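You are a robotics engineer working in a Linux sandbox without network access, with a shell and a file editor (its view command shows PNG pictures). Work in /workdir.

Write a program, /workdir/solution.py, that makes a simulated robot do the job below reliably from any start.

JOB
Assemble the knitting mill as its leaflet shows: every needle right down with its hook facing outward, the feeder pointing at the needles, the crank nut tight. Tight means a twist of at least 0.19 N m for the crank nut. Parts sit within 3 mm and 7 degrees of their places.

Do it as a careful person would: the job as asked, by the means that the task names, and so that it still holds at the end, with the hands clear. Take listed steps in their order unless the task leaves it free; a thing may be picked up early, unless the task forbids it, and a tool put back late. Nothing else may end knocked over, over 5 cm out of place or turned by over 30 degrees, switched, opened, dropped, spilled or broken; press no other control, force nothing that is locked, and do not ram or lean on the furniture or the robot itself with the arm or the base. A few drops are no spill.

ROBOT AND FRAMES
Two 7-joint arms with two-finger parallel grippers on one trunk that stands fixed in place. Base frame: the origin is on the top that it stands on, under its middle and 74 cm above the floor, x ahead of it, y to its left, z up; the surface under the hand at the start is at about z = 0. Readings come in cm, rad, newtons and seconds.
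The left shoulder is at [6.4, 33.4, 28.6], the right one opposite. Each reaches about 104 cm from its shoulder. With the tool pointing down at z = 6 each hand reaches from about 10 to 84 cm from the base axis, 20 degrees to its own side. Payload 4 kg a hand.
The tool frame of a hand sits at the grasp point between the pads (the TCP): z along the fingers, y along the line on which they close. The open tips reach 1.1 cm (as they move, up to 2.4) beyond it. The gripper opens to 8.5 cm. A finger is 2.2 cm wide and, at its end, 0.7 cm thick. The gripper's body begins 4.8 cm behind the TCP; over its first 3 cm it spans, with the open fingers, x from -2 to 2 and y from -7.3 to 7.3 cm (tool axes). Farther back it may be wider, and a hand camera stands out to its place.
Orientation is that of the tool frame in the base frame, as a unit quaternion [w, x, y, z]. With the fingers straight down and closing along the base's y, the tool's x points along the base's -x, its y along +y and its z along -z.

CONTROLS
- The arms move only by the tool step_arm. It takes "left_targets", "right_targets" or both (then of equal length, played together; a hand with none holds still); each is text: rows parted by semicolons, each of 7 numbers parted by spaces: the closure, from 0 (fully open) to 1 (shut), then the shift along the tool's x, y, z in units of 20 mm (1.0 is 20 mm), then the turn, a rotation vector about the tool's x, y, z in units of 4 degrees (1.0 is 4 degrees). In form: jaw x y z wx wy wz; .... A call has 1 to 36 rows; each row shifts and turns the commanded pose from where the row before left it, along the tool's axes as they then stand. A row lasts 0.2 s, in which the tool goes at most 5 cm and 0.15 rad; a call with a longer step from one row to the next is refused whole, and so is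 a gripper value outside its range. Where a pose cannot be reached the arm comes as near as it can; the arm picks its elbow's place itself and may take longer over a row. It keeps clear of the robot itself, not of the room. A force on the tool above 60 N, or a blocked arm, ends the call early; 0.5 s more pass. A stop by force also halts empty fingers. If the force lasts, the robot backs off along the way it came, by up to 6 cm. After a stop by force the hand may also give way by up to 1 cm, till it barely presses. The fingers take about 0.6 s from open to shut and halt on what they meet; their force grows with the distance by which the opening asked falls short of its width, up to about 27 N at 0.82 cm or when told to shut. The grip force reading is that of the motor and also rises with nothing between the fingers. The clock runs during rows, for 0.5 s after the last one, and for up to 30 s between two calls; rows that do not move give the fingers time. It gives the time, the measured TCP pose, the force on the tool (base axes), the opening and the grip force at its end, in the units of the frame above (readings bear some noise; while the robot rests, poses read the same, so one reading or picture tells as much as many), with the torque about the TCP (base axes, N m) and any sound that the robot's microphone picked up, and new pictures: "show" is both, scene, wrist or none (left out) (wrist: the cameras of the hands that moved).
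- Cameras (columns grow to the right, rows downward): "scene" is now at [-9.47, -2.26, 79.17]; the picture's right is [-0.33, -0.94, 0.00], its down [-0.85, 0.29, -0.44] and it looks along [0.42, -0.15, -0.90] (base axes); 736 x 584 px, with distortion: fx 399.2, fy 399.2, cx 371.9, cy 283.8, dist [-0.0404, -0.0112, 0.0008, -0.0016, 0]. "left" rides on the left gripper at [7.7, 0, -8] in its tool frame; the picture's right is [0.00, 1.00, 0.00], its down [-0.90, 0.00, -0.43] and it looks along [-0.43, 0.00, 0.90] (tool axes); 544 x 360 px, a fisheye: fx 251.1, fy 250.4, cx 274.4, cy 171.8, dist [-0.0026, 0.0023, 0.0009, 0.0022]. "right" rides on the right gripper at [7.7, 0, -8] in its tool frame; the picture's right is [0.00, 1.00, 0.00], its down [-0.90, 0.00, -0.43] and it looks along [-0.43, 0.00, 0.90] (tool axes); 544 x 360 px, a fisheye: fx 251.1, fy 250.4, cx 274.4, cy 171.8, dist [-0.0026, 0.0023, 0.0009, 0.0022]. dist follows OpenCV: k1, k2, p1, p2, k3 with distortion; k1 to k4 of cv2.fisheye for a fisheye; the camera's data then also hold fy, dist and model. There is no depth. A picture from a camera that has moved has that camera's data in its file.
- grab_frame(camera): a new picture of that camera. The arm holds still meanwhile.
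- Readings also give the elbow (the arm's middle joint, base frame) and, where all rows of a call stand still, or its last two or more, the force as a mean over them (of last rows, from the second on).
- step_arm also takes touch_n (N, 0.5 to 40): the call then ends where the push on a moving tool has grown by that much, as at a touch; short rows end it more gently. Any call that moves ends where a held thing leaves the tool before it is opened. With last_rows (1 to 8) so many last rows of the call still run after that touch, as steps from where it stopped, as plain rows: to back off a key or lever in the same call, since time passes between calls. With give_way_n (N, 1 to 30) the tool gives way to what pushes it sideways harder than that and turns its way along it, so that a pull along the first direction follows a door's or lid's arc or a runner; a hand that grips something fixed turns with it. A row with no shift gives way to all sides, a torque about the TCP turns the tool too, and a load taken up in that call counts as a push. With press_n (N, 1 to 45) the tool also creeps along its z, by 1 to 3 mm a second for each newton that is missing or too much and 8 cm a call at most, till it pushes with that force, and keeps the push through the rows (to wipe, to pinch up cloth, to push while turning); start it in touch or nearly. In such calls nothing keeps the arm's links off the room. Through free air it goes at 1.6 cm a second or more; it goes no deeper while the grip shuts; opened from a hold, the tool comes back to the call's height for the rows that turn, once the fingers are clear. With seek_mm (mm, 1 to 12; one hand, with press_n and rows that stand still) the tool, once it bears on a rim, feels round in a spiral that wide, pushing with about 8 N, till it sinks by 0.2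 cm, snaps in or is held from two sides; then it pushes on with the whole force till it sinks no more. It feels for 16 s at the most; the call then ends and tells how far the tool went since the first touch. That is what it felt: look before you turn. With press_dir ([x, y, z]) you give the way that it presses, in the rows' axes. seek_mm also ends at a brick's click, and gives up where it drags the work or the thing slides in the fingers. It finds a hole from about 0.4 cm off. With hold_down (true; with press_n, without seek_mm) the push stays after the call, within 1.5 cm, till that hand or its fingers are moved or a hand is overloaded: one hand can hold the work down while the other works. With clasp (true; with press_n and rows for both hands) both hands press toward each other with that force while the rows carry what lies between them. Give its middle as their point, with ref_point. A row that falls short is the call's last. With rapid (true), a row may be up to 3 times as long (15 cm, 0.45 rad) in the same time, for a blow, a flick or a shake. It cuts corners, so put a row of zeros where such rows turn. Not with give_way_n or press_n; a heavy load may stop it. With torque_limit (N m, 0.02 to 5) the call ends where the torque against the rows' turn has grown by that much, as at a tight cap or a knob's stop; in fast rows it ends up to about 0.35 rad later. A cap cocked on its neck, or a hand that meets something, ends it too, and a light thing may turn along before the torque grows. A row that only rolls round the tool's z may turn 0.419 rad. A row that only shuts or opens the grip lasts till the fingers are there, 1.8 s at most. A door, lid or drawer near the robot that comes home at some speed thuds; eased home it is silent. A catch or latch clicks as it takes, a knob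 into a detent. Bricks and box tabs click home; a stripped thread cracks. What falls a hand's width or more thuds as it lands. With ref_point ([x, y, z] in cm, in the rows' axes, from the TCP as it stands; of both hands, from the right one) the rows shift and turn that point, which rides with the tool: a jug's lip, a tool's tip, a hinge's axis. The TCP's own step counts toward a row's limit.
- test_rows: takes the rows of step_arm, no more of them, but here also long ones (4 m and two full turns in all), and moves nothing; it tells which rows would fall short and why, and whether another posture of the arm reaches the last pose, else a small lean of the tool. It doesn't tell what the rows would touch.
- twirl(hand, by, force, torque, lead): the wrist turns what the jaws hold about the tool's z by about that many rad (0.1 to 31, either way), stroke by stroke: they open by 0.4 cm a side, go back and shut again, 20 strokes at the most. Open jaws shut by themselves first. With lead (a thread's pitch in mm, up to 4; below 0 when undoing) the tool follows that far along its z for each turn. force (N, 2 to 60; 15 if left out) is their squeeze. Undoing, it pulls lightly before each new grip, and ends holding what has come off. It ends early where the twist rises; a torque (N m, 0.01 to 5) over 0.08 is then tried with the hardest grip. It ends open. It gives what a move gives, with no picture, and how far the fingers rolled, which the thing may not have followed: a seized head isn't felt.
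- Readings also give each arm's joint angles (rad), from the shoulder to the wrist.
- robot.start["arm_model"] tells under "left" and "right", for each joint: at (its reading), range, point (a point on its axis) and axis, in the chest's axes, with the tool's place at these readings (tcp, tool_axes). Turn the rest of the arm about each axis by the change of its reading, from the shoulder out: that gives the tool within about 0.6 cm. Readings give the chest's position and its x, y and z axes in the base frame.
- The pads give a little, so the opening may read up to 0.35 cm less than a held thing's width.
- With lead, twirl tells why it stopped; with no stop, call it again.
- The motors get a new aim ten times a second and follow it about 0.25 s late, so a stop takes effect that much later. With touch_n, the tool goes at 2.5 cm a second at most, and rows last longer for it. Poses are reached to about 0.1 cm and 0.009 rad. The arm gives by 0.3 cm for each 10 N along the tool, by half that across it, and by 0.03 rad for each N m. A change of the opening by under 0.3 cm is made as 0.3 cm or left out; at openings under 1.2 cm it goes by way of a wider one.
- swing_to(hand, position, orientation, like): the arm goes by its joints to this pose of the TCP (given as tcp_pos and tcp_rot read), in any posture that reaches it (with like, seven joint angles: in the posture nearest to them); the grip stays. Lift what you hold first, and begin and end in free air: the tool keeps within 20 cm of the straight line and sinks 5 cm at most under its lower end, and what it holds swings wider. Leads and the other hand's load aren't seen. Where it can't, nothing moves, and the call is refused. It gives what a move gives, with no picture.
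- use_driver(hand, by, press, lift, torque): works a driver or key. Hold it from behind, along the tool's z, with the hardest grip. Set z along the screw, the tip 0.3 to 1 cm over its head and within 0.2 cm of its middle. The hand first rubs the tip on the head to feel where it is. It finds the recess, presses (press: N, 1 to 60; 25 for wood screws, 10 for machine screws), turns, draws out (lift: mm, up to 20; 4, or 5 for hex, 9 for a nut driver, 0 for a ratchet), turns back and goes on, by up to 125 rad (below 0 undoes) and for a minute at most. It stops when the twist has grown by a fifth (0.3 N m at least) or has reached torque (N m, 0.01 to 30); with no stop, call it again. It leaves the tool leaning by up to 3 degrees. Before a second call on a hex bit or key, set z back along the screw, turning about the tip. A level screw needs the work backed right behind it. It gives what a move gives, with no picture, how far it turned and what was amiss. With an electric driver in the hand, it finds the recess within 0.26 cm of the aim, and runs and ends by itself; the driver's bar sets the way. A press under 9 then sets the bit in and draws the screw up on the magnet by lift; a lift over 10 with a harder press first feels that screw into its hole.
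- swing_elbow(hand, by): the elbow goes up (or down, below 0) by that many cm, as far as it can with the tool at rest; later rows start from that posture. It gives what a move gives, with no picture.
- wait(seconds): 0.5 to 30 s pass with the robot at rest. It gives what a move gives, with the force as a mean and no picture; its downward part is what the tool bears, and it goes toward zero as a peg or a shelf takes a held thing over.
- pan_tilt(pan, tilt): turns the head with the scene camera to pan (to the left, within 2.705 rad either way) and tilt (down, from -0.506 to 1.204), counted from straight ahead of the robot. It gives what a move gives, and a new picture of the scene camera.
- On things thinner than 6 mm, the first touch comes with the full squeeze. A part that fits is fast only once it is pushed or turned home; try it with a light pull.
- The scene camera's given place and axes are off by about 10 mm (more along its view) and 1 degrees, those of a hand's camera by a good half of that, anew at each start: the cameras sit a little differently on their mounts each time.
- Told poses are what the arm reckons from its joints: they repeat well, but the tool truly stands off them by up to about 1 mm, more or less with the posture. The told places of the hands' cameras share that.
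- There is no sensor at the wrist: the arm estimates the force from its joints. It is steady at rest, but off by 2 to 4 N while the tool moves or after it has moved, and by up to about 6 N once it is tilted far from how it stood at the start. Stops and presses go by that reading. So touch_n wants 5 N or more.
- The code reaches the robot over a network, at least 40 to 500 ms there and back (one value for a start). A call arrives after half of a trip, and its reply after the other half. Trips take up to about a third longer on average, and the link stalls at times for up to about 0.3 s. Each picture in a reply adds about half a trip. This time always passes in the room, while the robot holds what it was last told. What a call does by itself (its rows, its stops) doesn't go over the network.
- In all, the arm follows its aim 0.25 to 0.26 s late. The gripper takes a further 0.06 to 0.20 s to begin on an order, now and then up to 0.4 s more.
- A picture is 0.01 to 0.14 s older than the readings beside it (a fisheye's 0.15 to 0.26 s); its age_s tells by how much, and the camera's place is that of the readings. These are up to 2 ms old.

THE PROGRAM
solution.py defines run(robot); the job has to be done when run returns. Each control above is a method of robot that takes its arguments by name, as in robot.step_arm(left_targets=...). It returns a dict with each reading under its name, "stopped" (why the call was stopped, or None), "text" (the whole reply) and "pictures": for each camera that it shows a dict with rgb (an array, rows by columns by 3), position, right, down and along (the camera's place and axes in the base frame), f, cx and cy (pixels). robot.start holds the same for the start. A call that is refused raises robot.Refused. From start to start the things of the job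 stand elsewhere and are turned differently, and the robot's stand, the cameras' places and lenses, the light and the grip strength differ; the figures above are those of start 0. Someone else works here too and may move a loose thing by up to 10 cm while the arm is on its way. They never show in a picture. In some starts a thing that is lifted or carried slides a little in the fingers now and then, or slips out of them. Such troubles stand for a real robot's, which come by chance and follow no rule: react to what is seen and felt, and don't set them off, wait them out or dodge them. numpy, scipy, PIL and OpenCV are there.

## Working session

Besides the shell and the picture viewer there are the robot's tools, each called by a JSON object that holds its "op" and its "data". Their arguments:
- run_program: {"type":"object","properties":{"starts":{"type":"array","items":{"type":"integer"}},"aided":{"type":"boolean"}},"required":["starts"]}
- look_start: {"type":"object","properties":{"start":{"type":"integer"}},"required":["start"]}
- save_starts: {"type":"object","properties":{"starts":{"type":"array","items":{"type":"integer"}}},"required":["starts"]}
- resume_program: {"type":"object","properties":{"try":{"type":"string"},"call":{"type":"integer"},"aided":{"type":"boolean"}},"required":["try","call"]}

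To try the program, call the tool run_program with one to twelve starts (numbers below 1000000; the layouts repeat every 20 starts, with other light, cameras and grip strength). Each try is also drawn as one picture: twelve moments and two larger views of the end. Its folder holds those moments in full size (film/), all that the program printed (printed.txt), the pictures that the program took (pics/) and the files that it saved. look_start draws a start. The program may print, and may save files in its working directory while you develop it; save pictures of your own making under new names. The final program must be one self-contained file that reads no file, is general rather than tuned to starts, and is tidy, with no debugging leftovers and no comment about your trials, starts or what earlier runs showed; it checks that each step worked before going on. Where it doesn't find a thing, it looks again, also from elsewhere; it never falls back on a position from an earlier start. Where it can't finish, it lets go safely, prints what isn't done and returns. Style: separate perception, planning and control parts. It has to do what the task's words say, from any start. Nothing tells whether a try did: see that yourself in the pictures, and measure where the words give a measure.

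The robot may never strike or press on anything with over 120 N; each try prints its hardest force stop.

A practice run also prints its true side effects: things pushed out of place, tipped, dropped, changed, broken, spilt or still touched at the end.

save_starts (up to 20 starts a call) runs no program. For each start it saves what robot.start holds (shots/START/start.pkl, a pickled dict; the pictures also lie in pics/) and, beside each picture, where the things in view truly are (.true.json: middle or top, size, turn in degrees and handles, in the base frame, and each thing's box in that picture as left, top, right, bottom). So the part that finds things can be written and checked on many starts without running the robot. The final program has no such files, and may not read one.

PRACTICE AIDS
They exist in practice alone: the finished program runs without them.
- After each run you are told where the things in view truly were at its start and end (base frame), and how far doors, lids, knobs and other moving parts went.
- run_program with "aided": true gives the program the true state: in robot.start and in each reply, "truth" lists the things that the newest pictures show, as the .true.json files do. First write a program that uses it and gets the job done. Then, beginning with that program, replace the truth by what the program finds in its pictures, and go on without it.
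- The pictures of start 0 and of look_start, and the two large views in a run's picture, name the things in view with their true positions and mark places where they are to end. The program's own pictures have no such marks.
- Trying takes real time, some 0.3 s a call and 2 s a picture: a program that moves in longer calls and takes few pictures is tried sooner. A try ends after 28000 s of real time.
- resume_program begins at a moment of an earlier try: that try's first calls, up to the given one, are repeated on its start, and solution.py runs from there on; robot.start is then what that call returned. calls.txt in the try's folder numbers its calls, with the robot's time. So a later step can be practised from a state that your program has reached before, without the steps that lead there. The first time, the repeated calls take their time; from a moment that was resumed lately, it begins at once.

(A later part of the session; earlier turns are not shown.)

```bash
cd /workdir && cat src/g_task.py
```

```text
# ======================================================================================
# The job
# ======================================================================================

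# Seats are given in the host's frame. So far above its seat a part meets its guide (entry), and is
# surely inside it (caught).
Step = namedtuple("Step", "part host seats entry caught")
NEEDLES = [f"needle {number}" for number in range(1, 13)]
LOOSE = (RACK, CYLINDER, RING, CRANK, FEEDER, NUT, MAST_IN_HOLDER)
STORES = {NEEDLE: RACK, MAST: MAST_IN_HOLDER}
LEANS = (0, -10, 10, -20, 20, -30, 30)
STEEP_LEANS = (0, -15, 15, -25, 25, -35, 35, -45, 45)
# A part that is let go so far from upright sinks onto its feet.
TIPS = {CRANK: (30, -30), NUT: (40, -40), FEEDER: (40, -40)}
NUT_PITCH = 1.0  # mm
NUT_TORQUE, NUT_TIGHT = 0.3, 0.22  # N m: what is aimed at, and what will do
TRIES = 4
# The head's pans and tilts, and points in the base's frame for the hands, to look for a thing.
GLANCES = [(0, 1.1), (0.4, 1.0), (-0.4, 1.0), (0, 0.8)]
LOOKOUTS = [(x, y, -3) for x in (6, -10) for y in (-30, -12, 8, 28)]
# How far to the side of a point and above it the camera is held: to search, and to look closely.
FAR_EYES, NEAR_EYES = [(11, 25), (5, 28)], [(10, 15), (10, 19), (11, 23), (5, 26)]
# Offsets in the tool's axes for further tries at a narrow hole.
NUDGES = [(0, 0), (0, 0), (0.12, 0), (-0.12, 0), (0, 0.08), (0, -0.08),
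          (0.26, 0), (-0.26, 0), (0.4, 0), (-0.4, 0)]


def turned(position, step):
    return [pose(position, yaw) for yaw in range(0, 360, step)]


STEPS = [Step(RING, BASE, turned((0, 0, 0), 30), 0.42, 0.25),
         Step(CYLINDER, BASE, turned((0, 0, 0.6), 90), 1.85, 1.0),
         Step(CRANK, BASE, [pose((*SHAFT, 0.84), 180)], 2.55, 0.6),
         Step(NUT, CRANK, turned((0, 0, 1.66), 30), 0.85, 0.4),
         *[Step(NEEDLE, CYLINDER, SLOTS, 3.5, 2.0)] * len(SLOTS),
         Step(MAST, BASE, turned((*SOCKET, 0), 90), 1.8, 1.0),
         Step(FEEDER, MAST, turned((0, 0, 8.5), 90), 1.3, 0.7)]


class Workshop(Cell):
    """Keeps track of where the things are."""

    def __init__(self, robot):
        super().__init__(robot)
        self.taken = set()

    def head_views(self):
        """Pictures from the head as it stands, and then turned in other ways."""
        for glance in (None, *GLANCES):
            reply = (self.robot.pan_tilt(pan=glance[0], tilt=glance[1]) if glance
                     else self.robot.grab_frame(camera="scene"))
            yield View(reply["pictures"]["scene"], told_camera(reply["pictures"]["scene"]))

    def find_base(self):
        """Finds the base roughly. The cameras' places are off mostly along their views."""
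        for view in chain(self.head_views(), map(Arm.look, self.arms)):
            found = find(view, BASE, self.scene)
            if found and found[0].quality > 0.55:
                place, along = found[0].place, view.camera[:3, 2]
                return pose(along * (BOARD_TOP + BASE_HEIGHT - place[2, 3]) / along[2]) @ place
        raise Setback("the mill's base is nowhere to be seen")

    def calibrate(self, arm):
        """Finds how the camera sits on the hand by looking at the base from three sides."""
        views = self.look_round(arm, apply(self.scene.base, BASE.middle), (6.2, 23.3))
        fits = [sight_base(view, self.scene.base) for view in views]
        if len(fits) < 3 or min(found.quality for found in fits) < 0.45:
            raise Setback(f"the {arm.side} camera cannot make out the base")
        sightings = [found.place for found in fits]
        mount, self.scene.base, misfit = camera_mount(views, sightings, arm.mount)
        if misfit > 5:
            raise Setback(f"the {arm.side} camera's views do not agree")
        arm.mount, arm.gains = mount, white_balance(views, self.scene.base)
        for view in views:
            view.camera, view.gains = view.tool @ mount, arm.gains
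        return views

    def survey(self):
        self.scene.things = {UNSEEN.name: Body(UNSEEN, self.scene.base)}
        for arm in self.arms:
            self.withdraw(arm)
        views = []
        for arm, side in zip(self.arms[::-1], (-1, 1)):
            self.engage(arm)
            views += self.calibrate(arm)
            views.append(self.look_at(arm, apply(self.scene.base, (3, 17 * side, -3)), 38))
        del self.scene.things[UNSEEN.name]
        for part in [part for part in LOOSE if not self.spot(views, part, part.name)]:
            self.locate(part, part.name)

    def register(self, name, part, place):
        """Notes a thing's place. The rack and the holder bring along the rods that are in them."""
        if part is RACK:
            place = place @ turn(z=180 * round(yaw_of(inverse(self.scene.base) @ place) / 180))
            name = RACK.name
            for needle, hole in zip(NEEDLES, RACK_HOLES):
                if needle not in self.taken:
                    self.scene.note(needle, NEEDLE, place @ hole)
        elif part is MAST_IN_HOLDER:
            self.scene.note(MAST.name, MAST, place)
            name, part = HOLDER.name, HOLDER
        self.scene.note(name, part, place)

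    def forget(self, name):
        """Drops a thing from the scene; a rod that was not yet taken goes with its whole store."""
        names = [name]
        if name in NEEDLES and name not in self.taken:
            names = [RACK.name, *(set(NEEDLES) - self.taken)]
        elif name == MAST.name and name not in self.taken:
            names.append(HOLDER.name)
        for each in names:
            self.scene.things.pop(each, None)

    def spot(self, views, part, name):
        """Notes the part's best place in the views. Returns whether it is in any."""
        found = max(chain(*(find(view, part, self.scene) for view in views)), key=merit,
                    default=None)
        if found is None or merit(found) < (0.72 if part is RACK else 0.45):
            return False
        self.register(name, part, found.place if leans(found.place)
                      else self.scene.settled(part, found.place))
        return True

    def leads(self, part):
        """Where to look for a missing part: under the hand that is out, wherever the head sees its
        colour, and then all over the board."""
        here = np.r_[self.working().aim[:2, 3], BOARD_TOP]
        yield here
        self.park(self.working())
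        points = []
        for view in self.head_views() if part.colour else ():
            view.gains = white_balance([view], self.scene.base)
            for guess in guesses(view, part, self.scene):
                point = apply(guess, part.middle)
                if all(np.linalg.norm(point - other) > 8 for other in points):
                    points.append(point)
        for group in (points, apply(self.scene.base, LOOKOUTS)):
            yield from sorted(group, key=lambda point: np.linalg.norm(point - here))[:8]

    def examine(self, part, name, guess):
        """Looks closely at where a stray part seems to be. Returns whether it is there."""
        self.scene.note(name, part, guess)
        try:
            views = self.views_of(apply(guess, part.middle), NEAR_EYES)
        finally:
            self.forget(name)
        place = confirm(views, self.scene, part, guess) if views else guess
        if place is not None:
            self.scene.note(name, part, place)
        return place is not None

    def locate(self, part, name):
        """Searches for a part. A rod that was not yet taken is sought by its store."""
        stray = name in self.taken
        part = part if stray else STORES.get(part, part)
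        for point in self.leads(part):
            views = self.views_of(point, FAR_EYES)
            if stray and views:
                if any(self.examine(part, name, guess)
                       for guess in find_strays(views, part, self.scene, point)[:3]):
                    return
            elif self.spot(views, part, name):
                return
        raise Setback(f"the {part.name} is nowhere to be seen")

    def measure_source(self, view, name):
        """Measures a part that is about to be taken. Returns how far it is from where it was."""
        part, before = self.scene[name]
        store = None if name in self.taken else STORES.get(part)
        others = self.scene.screens(name)
        if store is RACK:
            found = track(view, self.scene, RACK.name, 0.8, focus=before[:3, 3])
            place = found.place @ RACK_HOLES[NEEDLES.index(name)]
            needle = fit([view], part, place, self.scene.screens(name), FIRM)
            found = found._replace(quality=(found.quality + needle.quality) / 2)
        elif store is MAST_IN_HOLDER:
            others = self.scene.screens(name, HOLDER.name)
            found = fit([view], store, search([view], store, [before], others, 0.8)[0], others, FLAT)
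        elif part in RODS:
            found = fit([view], part, before, others, SNUG)
        else:
            found = refit([view], self.scene, part, before, others)
            if found.quality < 0.6:
                elsewhere = find(view, part, self.scene, name in self.taken)
                found = max([found, *(refit([view], self.scene, part, other.place, others)
                                      for other in elsewhere[:3])], key=merit)
        if found.quality < (0.25 if part in RODS and not store else 0.45):
            self.forget(name)
            raise Setback(f"the {name} is not where it was")
        self.register(name, store or part, found.place)
        after = self.scene[name].place
        return distance(before, after) + angle_between(before, after) / 15


class Assembly(Workshop):
    def __init__(self, robot):
        super().__init__(robot)
        self.fitted, self.nut_tight = {}, False
        self.current, self.choice, self.mishaps = None, [], Counter()

    def free_seats(self, step):
        host = self.scene[step.host.name].place
        if step.host is MAST:
            inward = self.scene.base[:3, 3] - host[:3, 3]
            return [max(step.seats, key=lambda seat: (host @ seat)[:3, 0] @ inward)]
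        return [seat for seat in step.seats
                if not any(seat is taken for taken in self.fitted.values())]

    def clearing(self, name, part, stances):
        """A step that puts a part, in one of these stances, where the board is clear."""
        others = self.scene.screens(name)
        seats = [part.resting(spot @ stance @ pose(-part.middle), -BASE_HEIGHT)
                 for x, y, stance in product(range(-8, 13, 5), range(-37, 32, 6), stances)
                 for spot in turned((x, y, 0), 90)]
        rooms = [room([Body(part, self.scene.base @ seat)], others) for seat in seats]
        clear = [seat for seat, free in zip(seats, rooms) if free > 0.9 * max(rooms)]
        return Step(part, BOARD, clear, 0, 0.5)

    def interims(self, name, part, place):
        """Steps that put a part out of the way, the most useful first, each with the grasps for
        it. An upright rod goes into its store. A fallen part is stood up, or else laid where that
        can be done."""
        if upright(place):
            if part is NEEDLE:
                leg = Step(part, RACK, [RACK_HOLES[NEEDLES.index(name)]], 1.95, 1.0)
            elif part is MAST:
                leg = Step(part, HOLDER, turned((0, 0, 0), 90), 1.8, 1.0)
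            else:
                leg = self.clearing(name, part, [pose()])
            yield leg, grasps([*part.pinches, *part.spare], LEANS)
        if part.righting and (part in RODS or not upright(place)):
            stances = [turn(x=tip) for tip in TIPS.get(part, [0])]
            righting = [grasp for grasp in grasps(part.righting, STEEP_LEANS)
                        if any(steep(stance @ grasp.tool) for stance in stances)]
            yield self.clearing(name, part, stances), righting
            sides = [turn(y=90) @ roll for roll in turned((0, 0, 0), 90)]
            leg = self.clearing(name, part, [max(sides, key=lambda side: side[2] @ place[2])])
            seats = [seat for seat in leg.seats if self.handy(name, seat, righting)]
            yield leg._replace(seats=seats), grasps([*part.righting, *part.spare], STEEP_LEANS)

    def handy(self, name, seat, choices):
        """Whether a hand could take a part from a seat on the board with one of these grasps."""
        return any(strain(arm, self.scene.base @ seat @ grasp.tool, grasp.width + TAKING_GAP,
                          self.obstacles(arm, name, parked=True))[0] < 4
                   for arm, grasp in product(self.arms, choices)
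                   if steep(seat @ grasp.tool))

    def next_name(self, step):
        """A needle that has gone astray comes first. Then come those nearest to a shoulder, while
        the cylinder is still open."""
        def rank(name):
            if name in self.taken or name not in self.scene.things:
                return 0
            return min(np.linalg.norm(self.scene[name].place[:2, 3] - arm.chain.shoulder[:2])
                       for arm in self.arms)

        if step.part is not NEEDLE:
            return step.part.name
        return min((name for name in NEEDLES if name not in self.fitted), key=rank)

    def plan_leg(self, name, leg, choices):
        """Changing hands costs extra, and so do a hand and a grasp that have had a mishap."""
        seats, host = self.free_seats(leg), self.scene[leg.host.name].place
        options = []
        for arm in self.arms:
            obstacles = self.obstacles(arm, name, parked=True)
            change = 0.0 if arm is self.working() else 0.7
            for grasp in choices:
                mishaps = self.mishaps[name, arm] + self.mishaps[name, arm, grasp.tool.tobytes()]
                options.append((grasp.effort + change + mishaps, arm, grasp, obstacles))
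        plan = best_plan(self.scene[name], [host @ seat for seat in seats], options)
        return plan and (plan.arm, plan.grasp, leg, seats[plan.seat])

    def plan(self, name, step):
        """The arm, grasp, leg and seat for a part's next trip. Where no grasp serves both the
        part's place and its seat, that is a trip to an interim place."""
        part, place = self.scene[name]
        direct = step, grasps(part.pinches, (0,) if part is NUT else LEANS)
        for leg, choices in chain([direct], self.interims(name, part, place)):
            plan = self.plan_leg(name, leg, choices)
            if plan:
                return plan
        self.forget(name)
        raise Setback(f"neither hand can take the {name}")

    def fetch(self, name, step):
        """Takes a part. It is looked at from above and again between the open fingers."""
        for _ in range(5):
            arm, grasp, leg, seat = self.plan(name, step)
            self.choice = [(name, arm), (name, arm, grasp.tool.tobytes())]
            self.engage(arm)
            arm.open_to(grasp.width + TAKING_GAP)
            self.travel(arm, raised(self.scene[name].place @ grasp.tool, 6))
            if self.measure_source(arm.look(), name) > 1.0:
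                continue
            tool = self.scene[name].place @ grasp.tool
            arm.move(raised(tool, 4))
            if not arm.feel(tool) and self.measure_source(arm.look(), name) < 0.5:
                arm.take(*self.scene[name], grasp)
                self.taken.add(name)
                self.forget(name)
                return arm, leg, seat
            arm.move(raised(tool, 6))
        raise Setback(f"the fingers do not get round the {name}")

    def sight(self, arm, step, seat):
        """Measures the load and its host in one picture. Returns the tool's pose at the seat."""
        view, host = arm.look(), step.host.name
        place = held(view, arm.load, arm.contact)
        if place is None:
            raise Setback(f"the {step.part.name} cannot be made out in the fingers")
        arm.load = Body(step.part, inverse(view.tool) @ place)
        focus = (self.scene[host].place @ seat)[:3, 3]
        measured = track(view, self.scene, host, 0.5, [Body(step.part, place)], focus)
        if measured.quality < 0.35:
            raise Setback(f"the {host} is not where it was")
        self.register(host, step.host, measured.place)
        return self.goal(arm, step, seat)

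    def goal(self, arm, step, seat):
        return self.scene[step.host.name].place @ seat @ inverse(arm.load.place)

    def insert(self, arm, step, seat):
        """Lowers the load into its seat. A rod would pivot in the fingers if it were rubbed round
        on the rim, so it is lifted and set down anew instead."""
        host = self.scene[step.host.name]
        focus = (host.place @ seat)[:3, 3] + step.entry * UP
        self.travel(arm, hover(arm, self.goal(arm, step, seat), host, focus, step.entry + 1.3,
                               self.obstacles(arm)))
        for nudge in NUDGES if step.part in RODS else NUDGES[:3]:
            goal = self.sight(arm, step, seat)
            start = pose(goal[:3, :2] @ nudge) @ raised(goal, step.entry + 0.8)
            if np.linalg.norm(start[:2, 3] - arm.aim[:2, 3]) > 0.8:
                arm.move(raised(start, max(arm.aim[2, 3] - start[2, 3], 0)))
            arm.move(start)
            arm.press(10, step.entry + 0.8)
            short = arm.measured[2, 3] - goal[2, 3]
            if short > step.caught and step.part not in RODS:
                arm.seek()
                short = arm.measured[2, 3] - goal[2, 3]
            if 0.25 < short < step.entry - 0.3:
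                arm.press(20, short)
                short = arm.measured[2, 3] - goal[2, 3]
            if short < step.caught:
                return
            if short > step.entry - 0.3:
                rim = raised(arm.measured @ arm.load.place, step.entry - short)
                arm.load = Body(step.part, inverse(arm.measured) @ rim)
            arm.move(raised(goal, max(short, step.entry) + 1.3))
        raise Setback(f"the {step.part.name} will not go in")

    def deliver(self, arm, name, step, seat):
        """Brings the load to a seat and lets go of it there."""
        if step.host is BOARD:
            self.travel(arm, raised(self.goal(arm, step, seat), 2))
            arm.feel(self.goal(arm, step, seat))
            place = self.scene.settled(step.part, self.scene.base @ seat)
        else:
            self.insert(arm, step, seat)
            place = self.scene[step.host.name].place @ seat
        arm.open_to(arm.width + RELEASING_GAP)
        self.scene.note(name, step.part, place)
        if step.host in (RACK, HOLDER):
            self.taken.remove(name)
        released = arm.measured
        arm.move(raised(arm.aim, 6))
        if step.host is MAST:
            self.plumb(arm, released)

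    def plumb(self, arm, tool):
        """The feeder's weight can hold the mast aslant in its socket. The hand then takes the
        feeder again as it was let go, and eases the mast back until it rights itself."""
        for _ in range(TRIES):
            offset = sag(arm.look(), self.scene)
            if np.linalg.norm(offset) < 0.15:
                return
            arm.move(pose(offset) @ tool)
            arm.shut()
            arm.move(pose(0.25 * offset) @ tool)
            arm.open_to(arm.width + RELEASING_GAP)
            arm.move(raised(tool, 6))

    def inspect(self, arm, name):
        """Checks that a part sits in its place, if need be with a second look from elsewhere."""
        part, place = self.scene[name]
        if not (seated(arm.look(), self.scene, name)
                or seated(self.look_at(arm, apply(place, part.middle), 26), self.scene, name)):
            self.forget(name)
            raise Setback(f"the {name} does not sit in its place")

    def mount(self, step):
        name = self.current = self.next_name(step)
        for _ in range(6):
            if name not in self.scene.things:
                self.locate(step.part, name)
            arm, leg, seat = self.fetch(name, step)
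            self.deliver(arm, name, leg, seat)
            if leg is step:
                self.inspect(arm, name)
                self.fitted[name] = seat
                return
            if leg.host is BOARD and step.part in RODS:
                self.examine(step.part, name, self.scene[name].place)
        raise Setback(f"the {name} cannot be taken in a way that suits its seat")

    def tighten(self):
        """Screws the nut down with the hand that is above it. The fingertips are brought back to
        just above the crank between the rounds."""
        arm, grip = self.working(), NUT.pinches[0]
        if not self.nut_tight:
            crank = self.scene[CRANK.name].place
            height = crank[2, 3] + CRANK.solids[0].top + 0.35 + tip_reach(grip.width)
            tool = pose((*crank[:2, 3], height), yaw_of(arm.aim @ DOWN)) @ DOWN
            arm.open_to(grip.width + TAKING_GAP)
            arm.move(raised(tool, 3))
            if arm.feel(tool):
                raise Setback("the fingers do not get round the crank nut")
            for _ in range(10):
                arm.level(height)
                self.nut_tight = arm.screw(NUT_TORQUE, NUT_PITCH) >= NUT_TIGHT
                if self.nut_tight:
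                    break
            else:
                raise Setback("the crank nut does not become tight")
        arm.move(raised(arm.aim, 6))

    def stow(self, arm):
        """Puts the load down in the nearest place out of the way that the arm can manage."""
        obstacles, opening = self.obstacles(arm), arm.width + RELEASING_GAP
        for leg, _ in self.interims(self.current, arm.load.part, arm.aim @ arm.load.place):
            goals = [self.goal(arm, leg, seat) for seat in leg.seats]
            costs = [strain(arm, goal, opening, obstacles)[0] + distance(arm.aim, goal) / 15
                     for goal in goals]
            if min(costs, default=np.inf) < np.inf:
                return self.deliver(arm, self.current, leg, leg.seats[np.argmin(costs)])
        raise Setback(f"there is no place for the {self.current}")

    def recover(self):
        """Frees the working hand and lifts it clear."""
        arm = self.working()
        self.mishaps.update(self.choice)
        if arm.load:
            self.stow(arm)
        elif arm.closure == 1:
            arm.open_to(arm.width + RELEASING_GAP)
        arm.move(raised(arm.aim, max(BOARD_TOP + 17 - arm.aim[2, 3], 0)))

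    def persist(self, action, *arguments):
        for attempt in range(1, TRIES + 1):
            try:
                if attempt > 1:
                    self.recover()
                return action(*arguments)
            except Setback as setback:
                if attempt == TRIES:
                    raise
                print(f"Trying again: {setback}.")

    def build(self):
        self.scene.base = self.find_base()
        self.persist(self.survey)
        for step in STEPS[len(self.fitted):]:
            self.persist(self.mount, step)
            if step.part is NUT:
                self.persist(self.tighten)

    def let_go(self, arm):
        """Lowers the load until it rests on something, and opens."""
        if arm.load:
            arm.feel(raised(arm.aim, -arm.aim[2, 3]))
            arm.open_to(arm.width + RELEASING_GAP)
            arm.move(raised(arm.aim, 8))

    def retire(self):
        """Empties both hands and takes them clear of the mill."""
        if self.scene.base is None:
            return
        arm = self.working()
        for action in (self.stow, self.let_go):
            with suppress(Setback):
                if arm.load:
                    action(arm)
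        with suppress(Setback):
            self.persist(self.park, arm)

    def left_to_do(self):
        missing = Counter(step.part.name for step in STEPS[len(self.fitted):])
        jobs = [f"fit {count} x {name}" for name, count in missing.items()]
        return jobs + ([] if self.nut_tight else ["tighten the crank nut"])


def run(robot):
    assembly = Assembly(robot)
    try:
        assembly.build()
        print("The knitting mill is assembled.")
    except Setback as setback:
        print(f"Stopped because {setback}. Not done: {', '.join(assembly.left_to_do())}.")
    assembly.retire()
```

```bash
cd /workdir && cat src/d_planning.py src/e_control.py src/f_cell.py
```

```text
# ======================================================================================
# Planning
# ======================================================================================

Grasp = namedtuple("Grasp", "tool contact width effort")
Plan = namedtuple("Plan", "cost arm grasp seat")
# Zones are the bounds of the room and then the robot's own body, all drawn generously.
Obstacles = namedtuple("Obstacles", "things zones")

TAKING_GAP = 1.2
RELEASING_GAP = 0.62


class Chain:
    """An arm's joints."""

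    def __init__(self, model, chest):
        self.rest, self.limits = np.array(model["at"]), np.array(model["range"])
        self.points = apply(chest, model["point"])
        self.axes = unit(np.array(model["axis"]) @ chest[:3, :3].T)
        self.tool = chest @ from_axes(model["tool_axes"], model["tcp"])
        self.shoulder = self.points[1]

    def forward(self, joints):
        """The tool's pose, and a point on each joint's axis with its direction."""
        rotation, offset, points, axes = np.eye(3), np.zeros(3), [], []
        for point, axis, angle in zip(self.points, self.axes, joints - self.rest):
            points.append(rotation @ point + offset)
            axes.append(rotation @ axis)
            rotation = rotation @ cv2.Rodrigues(angle * axis)[0]
            offset = points[-1] - rotation @ point
        moved = pose(offset)
        moved[:3, :3] = rotation
        return moved @ self.tool, np.array(points), np.array(axes)

    def elbow_up(self, tool):
        """Joint angles with the elbow on top that come roughly to a pose."""
        joints = np.array([0, 0.4, 0, 1.6, 0, 1.14, 0])
        _, points, axes = self.forward(joints)
        now, then = points[5] - points[0], apply(tool, [0, 0, -31]) - points[0]
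        joints[0] = np.arctan2(np.cross(now, then)[2], now[:2] @ then[:2]) * axes[0, 2]
        joints[6] = np.radians(yaw_of(tool @ inverse(self.forward(joints)[0]))) * axes[6, 2]
        return joints

    def solve(self, tool, near=None):
        """Joint angles for a pose: near given ones, else with the elbow on top. None if there are
        none well within the joints' ranges."""
        joints = self.elbow_up(tool) if near is None else np.array(near, float)
        free = [0, 1, 3, 4, 5, 6] if near is None else list(range(7))
        for _ in range(20):
            frame, points, axes = self.forward(joints)
            rotation = cv2.Rodrigues(tool[:3, :3] @ frame[:3, :3].T)[0].ravel()
            error = np.r_[tool[:3, 3] - frame[:3, 3], 30 * rotation]
            if np.abs(error).max() < 0.05:
                joints = wrap(joints, 2 * np.pi)
                return joints if self.spare(joints).min() > 0.05 else None
            slopes = np.c_[np.cross(axes, frame[:3, 3] - points), 30 * axes].T[:, free]
            step = slopes.T @ np.linalg.solve(slopes @ slopes.T + np.eye(6), error)
            joints[free] += step * min(1.0, 0.6 / np.abs(step).max())
        return None

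    def spare(self, joints):
        return np.minimum(joints - self.limits[:, 0], self.limits[:, 1] - joints)

    def forearm(self, joints):
        return link(*self.forward(joints)[1][[3, 5]])

    def bodies(self, joints, opening):
        tool, points, _ = self.forward(joints)
        return [*hand(tool, opening), link(points[1], points[3]), self.forearm(joints)]


def steep(tool):
    """Whether the fingers point downward enough to be worth a thought."""
    return tilt_of(tool) > 132


def strain(arm, tool, opening, obstacles):
    """How awkward it is to bring the hand straight down to a pose (inf if it can't be done), and
    the joint angles there."""
    joints = arm.chain.solve(tool) if steep(tool) else None
    if joints is None or arm.chain.solve(raised(tool, 8), joints) is None:
        return np.inf, joints
    least = np.inf
    for rise in (0, 2.5, 7):
        tips, wrist = hand(raised(tool, rise), opening)
        least = min(least, room([wrist], obstacles.things), room([tips, wrist], obstacles.zones))
        if least < 0.8 or room([tips], obstacles.things) < 0.06:
            return np.inf, joints
    tightness = np.maximum(1 - arm.chain.spare(joints) / 0.25, 0).sum()
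    reach = np.linalg.norm(tool[:2, 3] - arm.chain.shoulder[:2])
    return tightness + max(3 - least, 0) + reach / 30 + max(reach - 55, 0) / 3, joints


def grasps(pinches, leans):
    """The tool's poses in a part's frame that hold it."""
    found = []
    for grip, flip, lean in product(pinches, (0, 180), leans):
        contact = grip.frame @ turn(z=flip) @ turn(y=lean)
        bite = (grip.bite - 1.1 * abs(np.sin(np.radians(lean)))) / np.cos(np.radians(lean))
        tool = contact @ shift(z=bite - tip_reach(grip.width))
        found.append(Grasp(tool, contact, grip.width, grip.effort + abs(lean) / 8))
    return found


def best_plan(body, seats, options):
    """The easiest way to take a body to one of the seats. Each option is an arm with a grasp, the
    cost of choosing them and what is in that arm's way."""
    best = Plan(np.inf, None, None, None)
    order = sorted(range(len(seats)), key=lambda index: angle_between(body.place, seats[index]))
    for effort, arm, grasp, obstacles in sorted(options, key=lambda option: option[0]):
        if effort + 1.5 >= best.cost:
            break
        around = Obstacles([*obstacles.things, body], obstacles.zones)
        cost, before = strain(arm, body.place @ grasp.tool, grasp.width + TAKING_GAP, around)
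        for index in order:
            if effort + cost + 0.8 + angle_between(body.place, seats[index]) / 150 >= best.cost:
                break
            tool = seats[index] @ grasp.tool
            more, after = strain(arm, tool, grasp.width + RELEASING_GAP, obstacles)
            if more < np.inf:
                total = effort + cost + more + np.abs(after - before).max() / 2.6
                best = min(best, Plan(total, arm, grasp, index), key=lambda plan: plan.cost)
    return best if best.arm else None


def carried(tool, opening, load):
    return hand(tool, opening) + ([Body(load.part, tool @ load.place)] if load else [])


def crossing(arm, target, obstacles):
    """The poses above the hand and above the target between which the joints can swing freely,
    and the joint angles at the second; None if there is no such height."""
    now = carried(arm.aim, arm.opening, arm.load)
    margins = [1.2] * len(obstacles.things) + [min(1.2, room(now, [zone]) - 0.5)
                                               for zone in obstacles.zones]

    def free(joints):
        bodies = carried(arm.chain.forward(joints)[0], arm.opening, arm.load)
        return (all(room(bodies, [obstacle]) > margin
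                    for obstacle, margin in zip(chain(*obstacles), margins))
                and room([arm.chain.forearm(joints)], obstacles.zones[:1]) > -1)

    heights = np.arange(arm.aim[2, 3] + 1, 37, 1) if arm.load else range(12, 37, 3)
    for band in [(height, np.inf) for height in (0, *heights)] + [(21, 21)]:
        ends = [raised(end, np.clip(end[2, 3], *band) - end[2, 3]) for end in (arm.aim, target)]
        first, last = arm.chain.solve(ends[0], arm.joints), arm.chain.solve(ends[1])
        first = arm.joints if first is None and distance(ends[0], arm.aim) < 0.1 else first
        if first is None or last is None:
            continue
        path = list(np.linspace(first, last, 3 + int(np.abs(last - first).max() / 0.06)))
        if all(map(free, path[::4] + path[2::4] + path[1::2])):
            return *ends, last
    return None


def stairs(arm, target, obstacles):
    """Poses on a load's way to a target, each the last that it reaches without being lifted."""
    last = arm.chain.solve(target)
    stops, before = [arm.aim], arm.aim
    for joints in [] if last is None else np.linspace(arm.joints, last, 30):
        tool = arm.chain.forward(joints)[0]
        tool[2, 3] = before[2, 3]
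        while room(carried(tool, arm.opening, arm.load), obstacles.things) < 1.7:
            tool = raised(tool, 0.5)
        if tool[2, 3] > before[2, 3] and np.linalg.norm((before - stops[-1])[:2, 3]) > 4:
            stops.append(before)
        before = tool
    return stops[1:]


def stations(arm, point, eye, yaws, obstacles):
    """By yaw, the poses from which the hand, pointing down, has a point in view, each with its
    joint angles. The camera is then so far to the side of the point and so high above it."""
    found = {}
    for yaw in yaws:
        tool = pose(point, yaw) @ DOWN @ shift(eye[0] - 7.7, 0, 8 - eye[1])
        joints = arm.chain.solve(tool)
        if joints is not None and room(hand(tool, WIDE_OPEN), chain(*obstacles)) > 2:
            found[yaw] = tool, joints
    return found


def vantage(arm, point, away, obstacles):
    """A pose from which the arm can look at a point, with the least turn of its joints."""
    eye = 0.26 * away, 0.97 * away
    choices = stations(arm, point, eye, range(0, 360, 45), obstacles).values()
    return min(choices, key=lambda choice: np.abs(choice[1] - arm.joints).max(), default=[None])[0]


def circuit(arm, point, eye, obstacles):
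    """Three poses from which the arm can look at a point, if possible a quarter turn apart."""
    places, choices = stations(arm, point, eye, range(0, 360, 30), obstacles), []
    for first, way in product(places, (90, -90, 60, -60, 30, -30)):
        yaws = [(first + index * way) % 360 for index in range(3)]
        if all(yaw in places for yaw in yaws):
            path = [arm.joints] + [places[yaw][1] for yaw in yaws]
            choices.append((np.abs(np.diff(path, axis=0)).max(1).sum() - abs(way), yaws))
    return [places[yaw][0] for yaw in min(choices)[1]] if choices else []


def hover(arm, goal, host, focus, clearance, obstacles):
    """The pose near a goal from which the camera sees enough of the host, around a focus, past
    the held part. It lies at least the clearance above the goal."""
    marks = apply(host.place, host.part.edges(apply(inverse(host.place), focus + 20 * UP), 0.25)[0])
    marks = marks[np.argsort(np.linalg.norm(marks - focus, axis=1))[:150]]
    backward = unit(-goal[:3, 0] * [1, 1, 0])
    choices = []
    for back, rise in product((0, 2.5, 5, 8), (0, 2, 5)):
        tool = pose(back * backward) @ raised(goal, clearance + rise)
        bodies = carried(tool, arm.opening, arm.load)
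        if back and (room(bodies, chain(*obstacles)) < 0.6 or arm.chain.solve(tool) is None):
            continue
        eye = (tool @ arm.mount)[:3, 3]
        open_view = unhidden(marks, eye, obstacles.things)
        share = unhidden(marks[open_view], eye, bodies[::2], 0.1).sum() / max(open_view.sum(), 1)
        choices.append((10 * max(0.7 - share, 0) + (back + rise) / 10, back, rise, tool))
    return min(choices)[3]


# ======================================================================================
# Control
# ======================================================================================

OPENINGS = (0, 0.85, 1.31, 1.73, 2.53, 3.4, 4.23, 5.91, 8.5)
CLOSURES = (1, 0.9, 0.85, 0.8, 0.7, 0.6, 0.5, 0.3, 0)
GIVE = 0.03  # cm for each newton along the tool


class Setback(Exception):
    """Something went wrong that another try may mend."""


class Arm:
    """One arm. Rows are steps from the commanded pose, so that pose is kept here as the aim."""

    def __init__(self, robot, side):
        start = robot.start
        self.robot, self.side, self.reading = robot, side, start
        chest = from_axes(start["chest axes"], start["chest position"])
        self.chain = Chain(start["arm_model"][side], chest)
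        self.told_mount = inverse(self.chain.tool) @ told_camera(start["pictures"][side])
        self.mount, self.gains = self.told_mount, 1.0
        self.aim = self.measured
        self.closure = np.interp(self.opening, OPENINGS, CLOSURES)
        self.load, self.contact, self.width = None, None, 0.0

    def read(self, name):
        return np.array(self.reading[f"{self.side}_{name}"], float)

    @property
    def measured(self):
        frame = pose(self.read("tcp_pos"))
        frame[:3, :3] = Rotation.from_quat(np.roll(self.read("tcp_rot"), -1)).as_matrix()
        return frame

    @property
    def joints(self):
        return self.read("joint angles")

    @property
    def opening(self):
        return max(float(self.read("opening")), 0.0)

    def look(self):
        picture = self.robot.grab_frame(camera=self.side)["pictures"][self.side]
        tool = told_camera(picture) @ inverse(self.told_mount)
        tool[:3, 3] = self.read("tcp_pos")
        return View(picture, tool @ self.mount, hand(tool, self.opening)[0], self.gains)

    def call(self, method, **arguments):
        """Runs a control, and notices when the load is gone. Returns why it stopped, if it did."""
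        try:
            self.reading = method(**arguments)
        except self.robot.Refused as refusal:
            raise Setback(f"the {self.side} arm refused a move: {refusal}") from None
        stopped = self.reading["stopped"] or ""
        if self.load and ("left the tool" in stopped or self.opening < self.width - 0.4):
            name, self.load, self.aim = self.load.part.name, None, self.measured
            raise Setback(f"the {name} slipped out of the fingers")
        return stopped

    def play(self, steps, **options):
        rows = [[self.closure, *step[:3] / 2, *step[3:] / 4] for step in steps]
        text = "; ".join(" ".join(f"{value:.5f}" for value in row) for row in rows)
        return self.call(self.robot.step_arm, **{f"{self.side}_targets": text}, **options)

    def follow(self, target, stride, **options):
        """Goes straight toward a pose. Returns whether a touch ended it."""
        start, change = self.aim, untwist(inverse(self.aim) @ target)
        count = 1 + int(max(np.linalg.norm(change[:3]) / stride, np.linalg.norm(change[3:]) / 6))
        path = [start @ twist(change * share) for share in np.linspace(0, 1, count + 1)]
        steps = [untwist(inverse(a) @ b) for a, b in zip(path, path[1:])] + [np.zeros(6)]
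        for first in range(0, len(steps), 36):
            stopped = self.play(steps[first:first + 36], **options)
            if "as much as was asked" in stopped:
                gone = untwist(inverse(start) @ self.measured)[:3]
                share = gone @ change[:3] / (change[:3] @ change[:3] + 1e-9)
                self.aim = start @ twist(change * share)
                return True
            if stopped:
                self.aim = self.measured
                if "left the tool" in stopped:
                    return self.follow(target, stride, **options)
                raise Setback(f"the {self.side} arm {stopped}")
        self.aim = target
        return False

    def move(self, target):
        """Goes straight through free air. A miss corrects the aim that is kept."""
        for _ in range(2):
            if distance(self.aim, target) < 0.02 and angle_between(self.aim, target) < 0.2:
                return
            self.follow(target, 2.0 if self.load else 3.0)
            miss = self.measured[:3, 3] - target[:3, 3]
            self.aim = pose(np.where(np.abs(miss) > 0.14, miss, 0)) @ target
            if angle_between(self.measured, target) > 1.2:
                self.aim = self.measured
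            elif distance(self.aim, target) < 0.4:
                return
        raise Setback(f"the {self.side} arm fell short of a pose")

    def feel(self, target, stride=0.5, force=8):
        """Goes slowly toward a pose. Returns whether it met something on the way."""
        return self.follow(target, stride, touch_n=force)

    def swing(self, target, joints):
        quaternion = np.roll(Rotation.from_matrix(target[:3, :3]).as_quat(), 1)
        stopped = self.call(self.robot.swing_to, hand=self.side, position=target[:3, 3].tolist(),
                            orientation=quaternion.tolist(), like=joints.tolist())
        self.aim = target
        if stopped or distance(self.measured, target) > 0.5:
            self.aim = self.measured
            raise Setback(f"the {self.side} arm did not finish a swing: {stopped}")

    def raise_elbow(self):
        self.call(self.robot.swing_elbow, hand=self.side, by=12)

    def press(self, force, depth):
        """Sinks straight down, by about this depth, until it pushes with the force."""
        for _ in range(3):
            before = self.measured[2, 3]
            self.push(force, 5 + int(4 * depth))
            if self.read("force")[2] > force - 4 or before - self.measured[2, 3] < 0.1:
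                return
            depth = 1

    def push(self, force, rows, **options):
        stopped = self.play([np.zeros(6)] * rows, press_n=force,
                            press_dir=(-self.aim[2, :3]).tolist(), **options)
        basis = self.measured if stopped else self.aim
        self.aim = raised(basis, self.measured[2, 3] - GIVE * self.read("force")[2] - basis[2, 3])

    def seek(self):
        """Feels round on a rim for the hole."""
        self.push(10, 4, seek_mm=3)

    def open_to(self, width):
        self.load, width = None, min(width, WIDE_OPEN)
        self.closure = np.interp(width, OPENINGS, CLOSURES)
        if abs(self.opening - width) > 0.2:
            self.play([np.zeros(6)])

    def shut(self):
        self.closure = 1.0
        self.play([np.zeros(6)])

    def take(self, part, place, grasp):
        """Shuts the fingers on a part. Load and contact are kept in the tool frame."""
        self.shut()
        if not -0.35 < self.opening - grasp.width < 0.45:
            self.open_to(max(grasp.width + TAKING_GAP, self.opening + RELEASING_GAP))
            raise Setback(f"the fingers did not close on the {part.name}")
        miss = twist(untwist(inverse(self.measured) @ place @ grasp.tool) * [1, 0, 1, 0, 1, 0])
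        self.load, self.width = Body(part, miss @ inverse(grasp.tool)), self.opening
        self.contact = self.load.place @ grasp.contact

    def level(self, z):
        """Points the tool straight down at a height, without rolling it."""
        self.move(pose((*self.aim[:2, 3], z), yaw_of(self.aim @ DOWN)) @ DOWN)

    def screw(self, torque, lead):
        """Turns what is between the fingers clockwise for a while. Returns the twist that ended
        it: the one asked for, or that at which the fingers slipped, else 0."""
        stopped = self.call(self.robot.twirl, hand=self.side, by=9, torque=torque, lead=lead)
        self.aim, self.closure = self.measured, np.interp(self.opening, OPENINGS, CLOSURES)
        if "nothing" in stopped:
            raise Setback("the fingers lost the nut")
        slipped = re.search(r"about ([\d.]+) N m", stopped)
        return torque if "torque asked" in stopped else float(slipped[1]) if slipped else 0.0


# The corners, from the base, of the space in which an empty hand can turn about freely.
FREE_AIR = np.array([(-20, -44, 20), (9, 60, 22)])


class Cell:
    """Both arms in the room: one works while the other waits beside the board."""

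    def __init__(self, robot):
        self.robot, self.scene = robot, Scene()
        self.arms = [Arm(robot, side) for side in ("left", "right")]

    def other(self, arm):
        return self.arms[arm is self.arms[0]]

    def working(self):
        return max(self.arms, key=lambda arm: distance(arm.aim, self.berth(arm)))

    def berth(self, arm):
        side = 1 if arm.side == "left" else -1
        return pose(apply(self.scene.base, (6, 49 * side, 21)), 180) @ DOWN

    def obstacles(self, arm, *without, parked=False):
        other = self.other(arm)
        joints = other.chain.solve(self.berth(other)) if parked else other.joints
        zones = [Body(BOUNDS, self.scene.base), Body(TRUNK, np.eye(4)),
                 *other.chain.bodies(joints, other.opening)]
        return Obstacles(self.scene.bodies(*without), zones)

    def cross(self, arm, target):
        """Goes up and across to above a pose. Returns whether there was a free way."""
        route = crossing(arm, target, self.obstacles(arm))
        if route:
            start, end, joints = route
            arm.move(start)
            if distance(start, end) > 10 or np.abs(joints - arm.joints).max() > 0.4:
                arm.swing(end, joints)
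            arm.move(end)
        return bool(route)

    def detour(self, arm, target):
        """Crosses by way of a stop above the base, which keeps a long swing off the leaflet."""
        above = apply(self.scene.base, (0, 0, 20))
        stops = [from_axes(tool[:3, :3].T, above) for tool in (target, arm.aim)]
        return any(self.cross(arm, stop) and self.cross(arm, target) for stop in stops)

    def travel(self, arm, target):
        """Goes up, across and down to a pose. A part that would land on its feet is kept low,
        so that it cannot fall far."""
        if arm.load and arm.load.part not in RODS:
            for stop in stairs(arm, target, self.obstacles(arm)):
                self.cross(arm, stop)
        if not (self.cross(arm, target) or self.detour(arm, target)):
            raise Setback(f"the {arm.side} arm has no free way")
        if arm.aim[2, 3] - target[2, 3] > 1:
            arm.move(raised(target, min(arm.aim[2, 3] - target[2, 3], 5)))
            if arm.feel(target):
                raise Setback(f"the {arm.side} hand met something on its way down")
        arm.move(target)

    def withdraw(self, arm):
        """Brings the elbow up, and the hand away from the side wall and from under the shelf."""
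        arm.raise_elbow()
        target = arm.aim.copy()
        target[:3, 3] = np.clip(target[:3, 3], *(self.scene.base[:3, 3] + FREE_AIR))
        arm.move(target)

    def park(self, arm):
        if distance(arm.aim, self.berth(arm)) > 3:
            self.travel(arm, self.berth(arm))

    def engage(self, arm):
        self.park(self.other(arm))

    def look_at(self, arm, point, away):
        tool = vantage(arm, point, away, self.obstacles(arm))
        if tool is None:
            raise Setback(f"the {arm.side} arm cannot get a view")
        self.travel(arm, tool)
        return arm.look()

    def look_round(self, arm, point, eye):
        views = []
        for tool in circuit(arm, point, eye, self.obstacles(arm)):
            self.travel(arm, tool)
            arm.open_to(WIDE_OPEN)
            views.append(arm.look())
        return views

    def views_of(self, point, eyes):
        """Three pictures of a point by the nearer hand, from the first of these distances that a
        hand can keep; none if there is no room."""
        arms = sorted(self.arms, key=lambda arm: np.linalg.norm(arm.aim[:3, 3] - point))
        for eye, arm in product(eyes, arms):
            if circuit(arm, point, eye, self.obstacles(arm, parked=True)):
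                self.engage(arm)
                return self.look_round(arm, point, eye)
        return []
```

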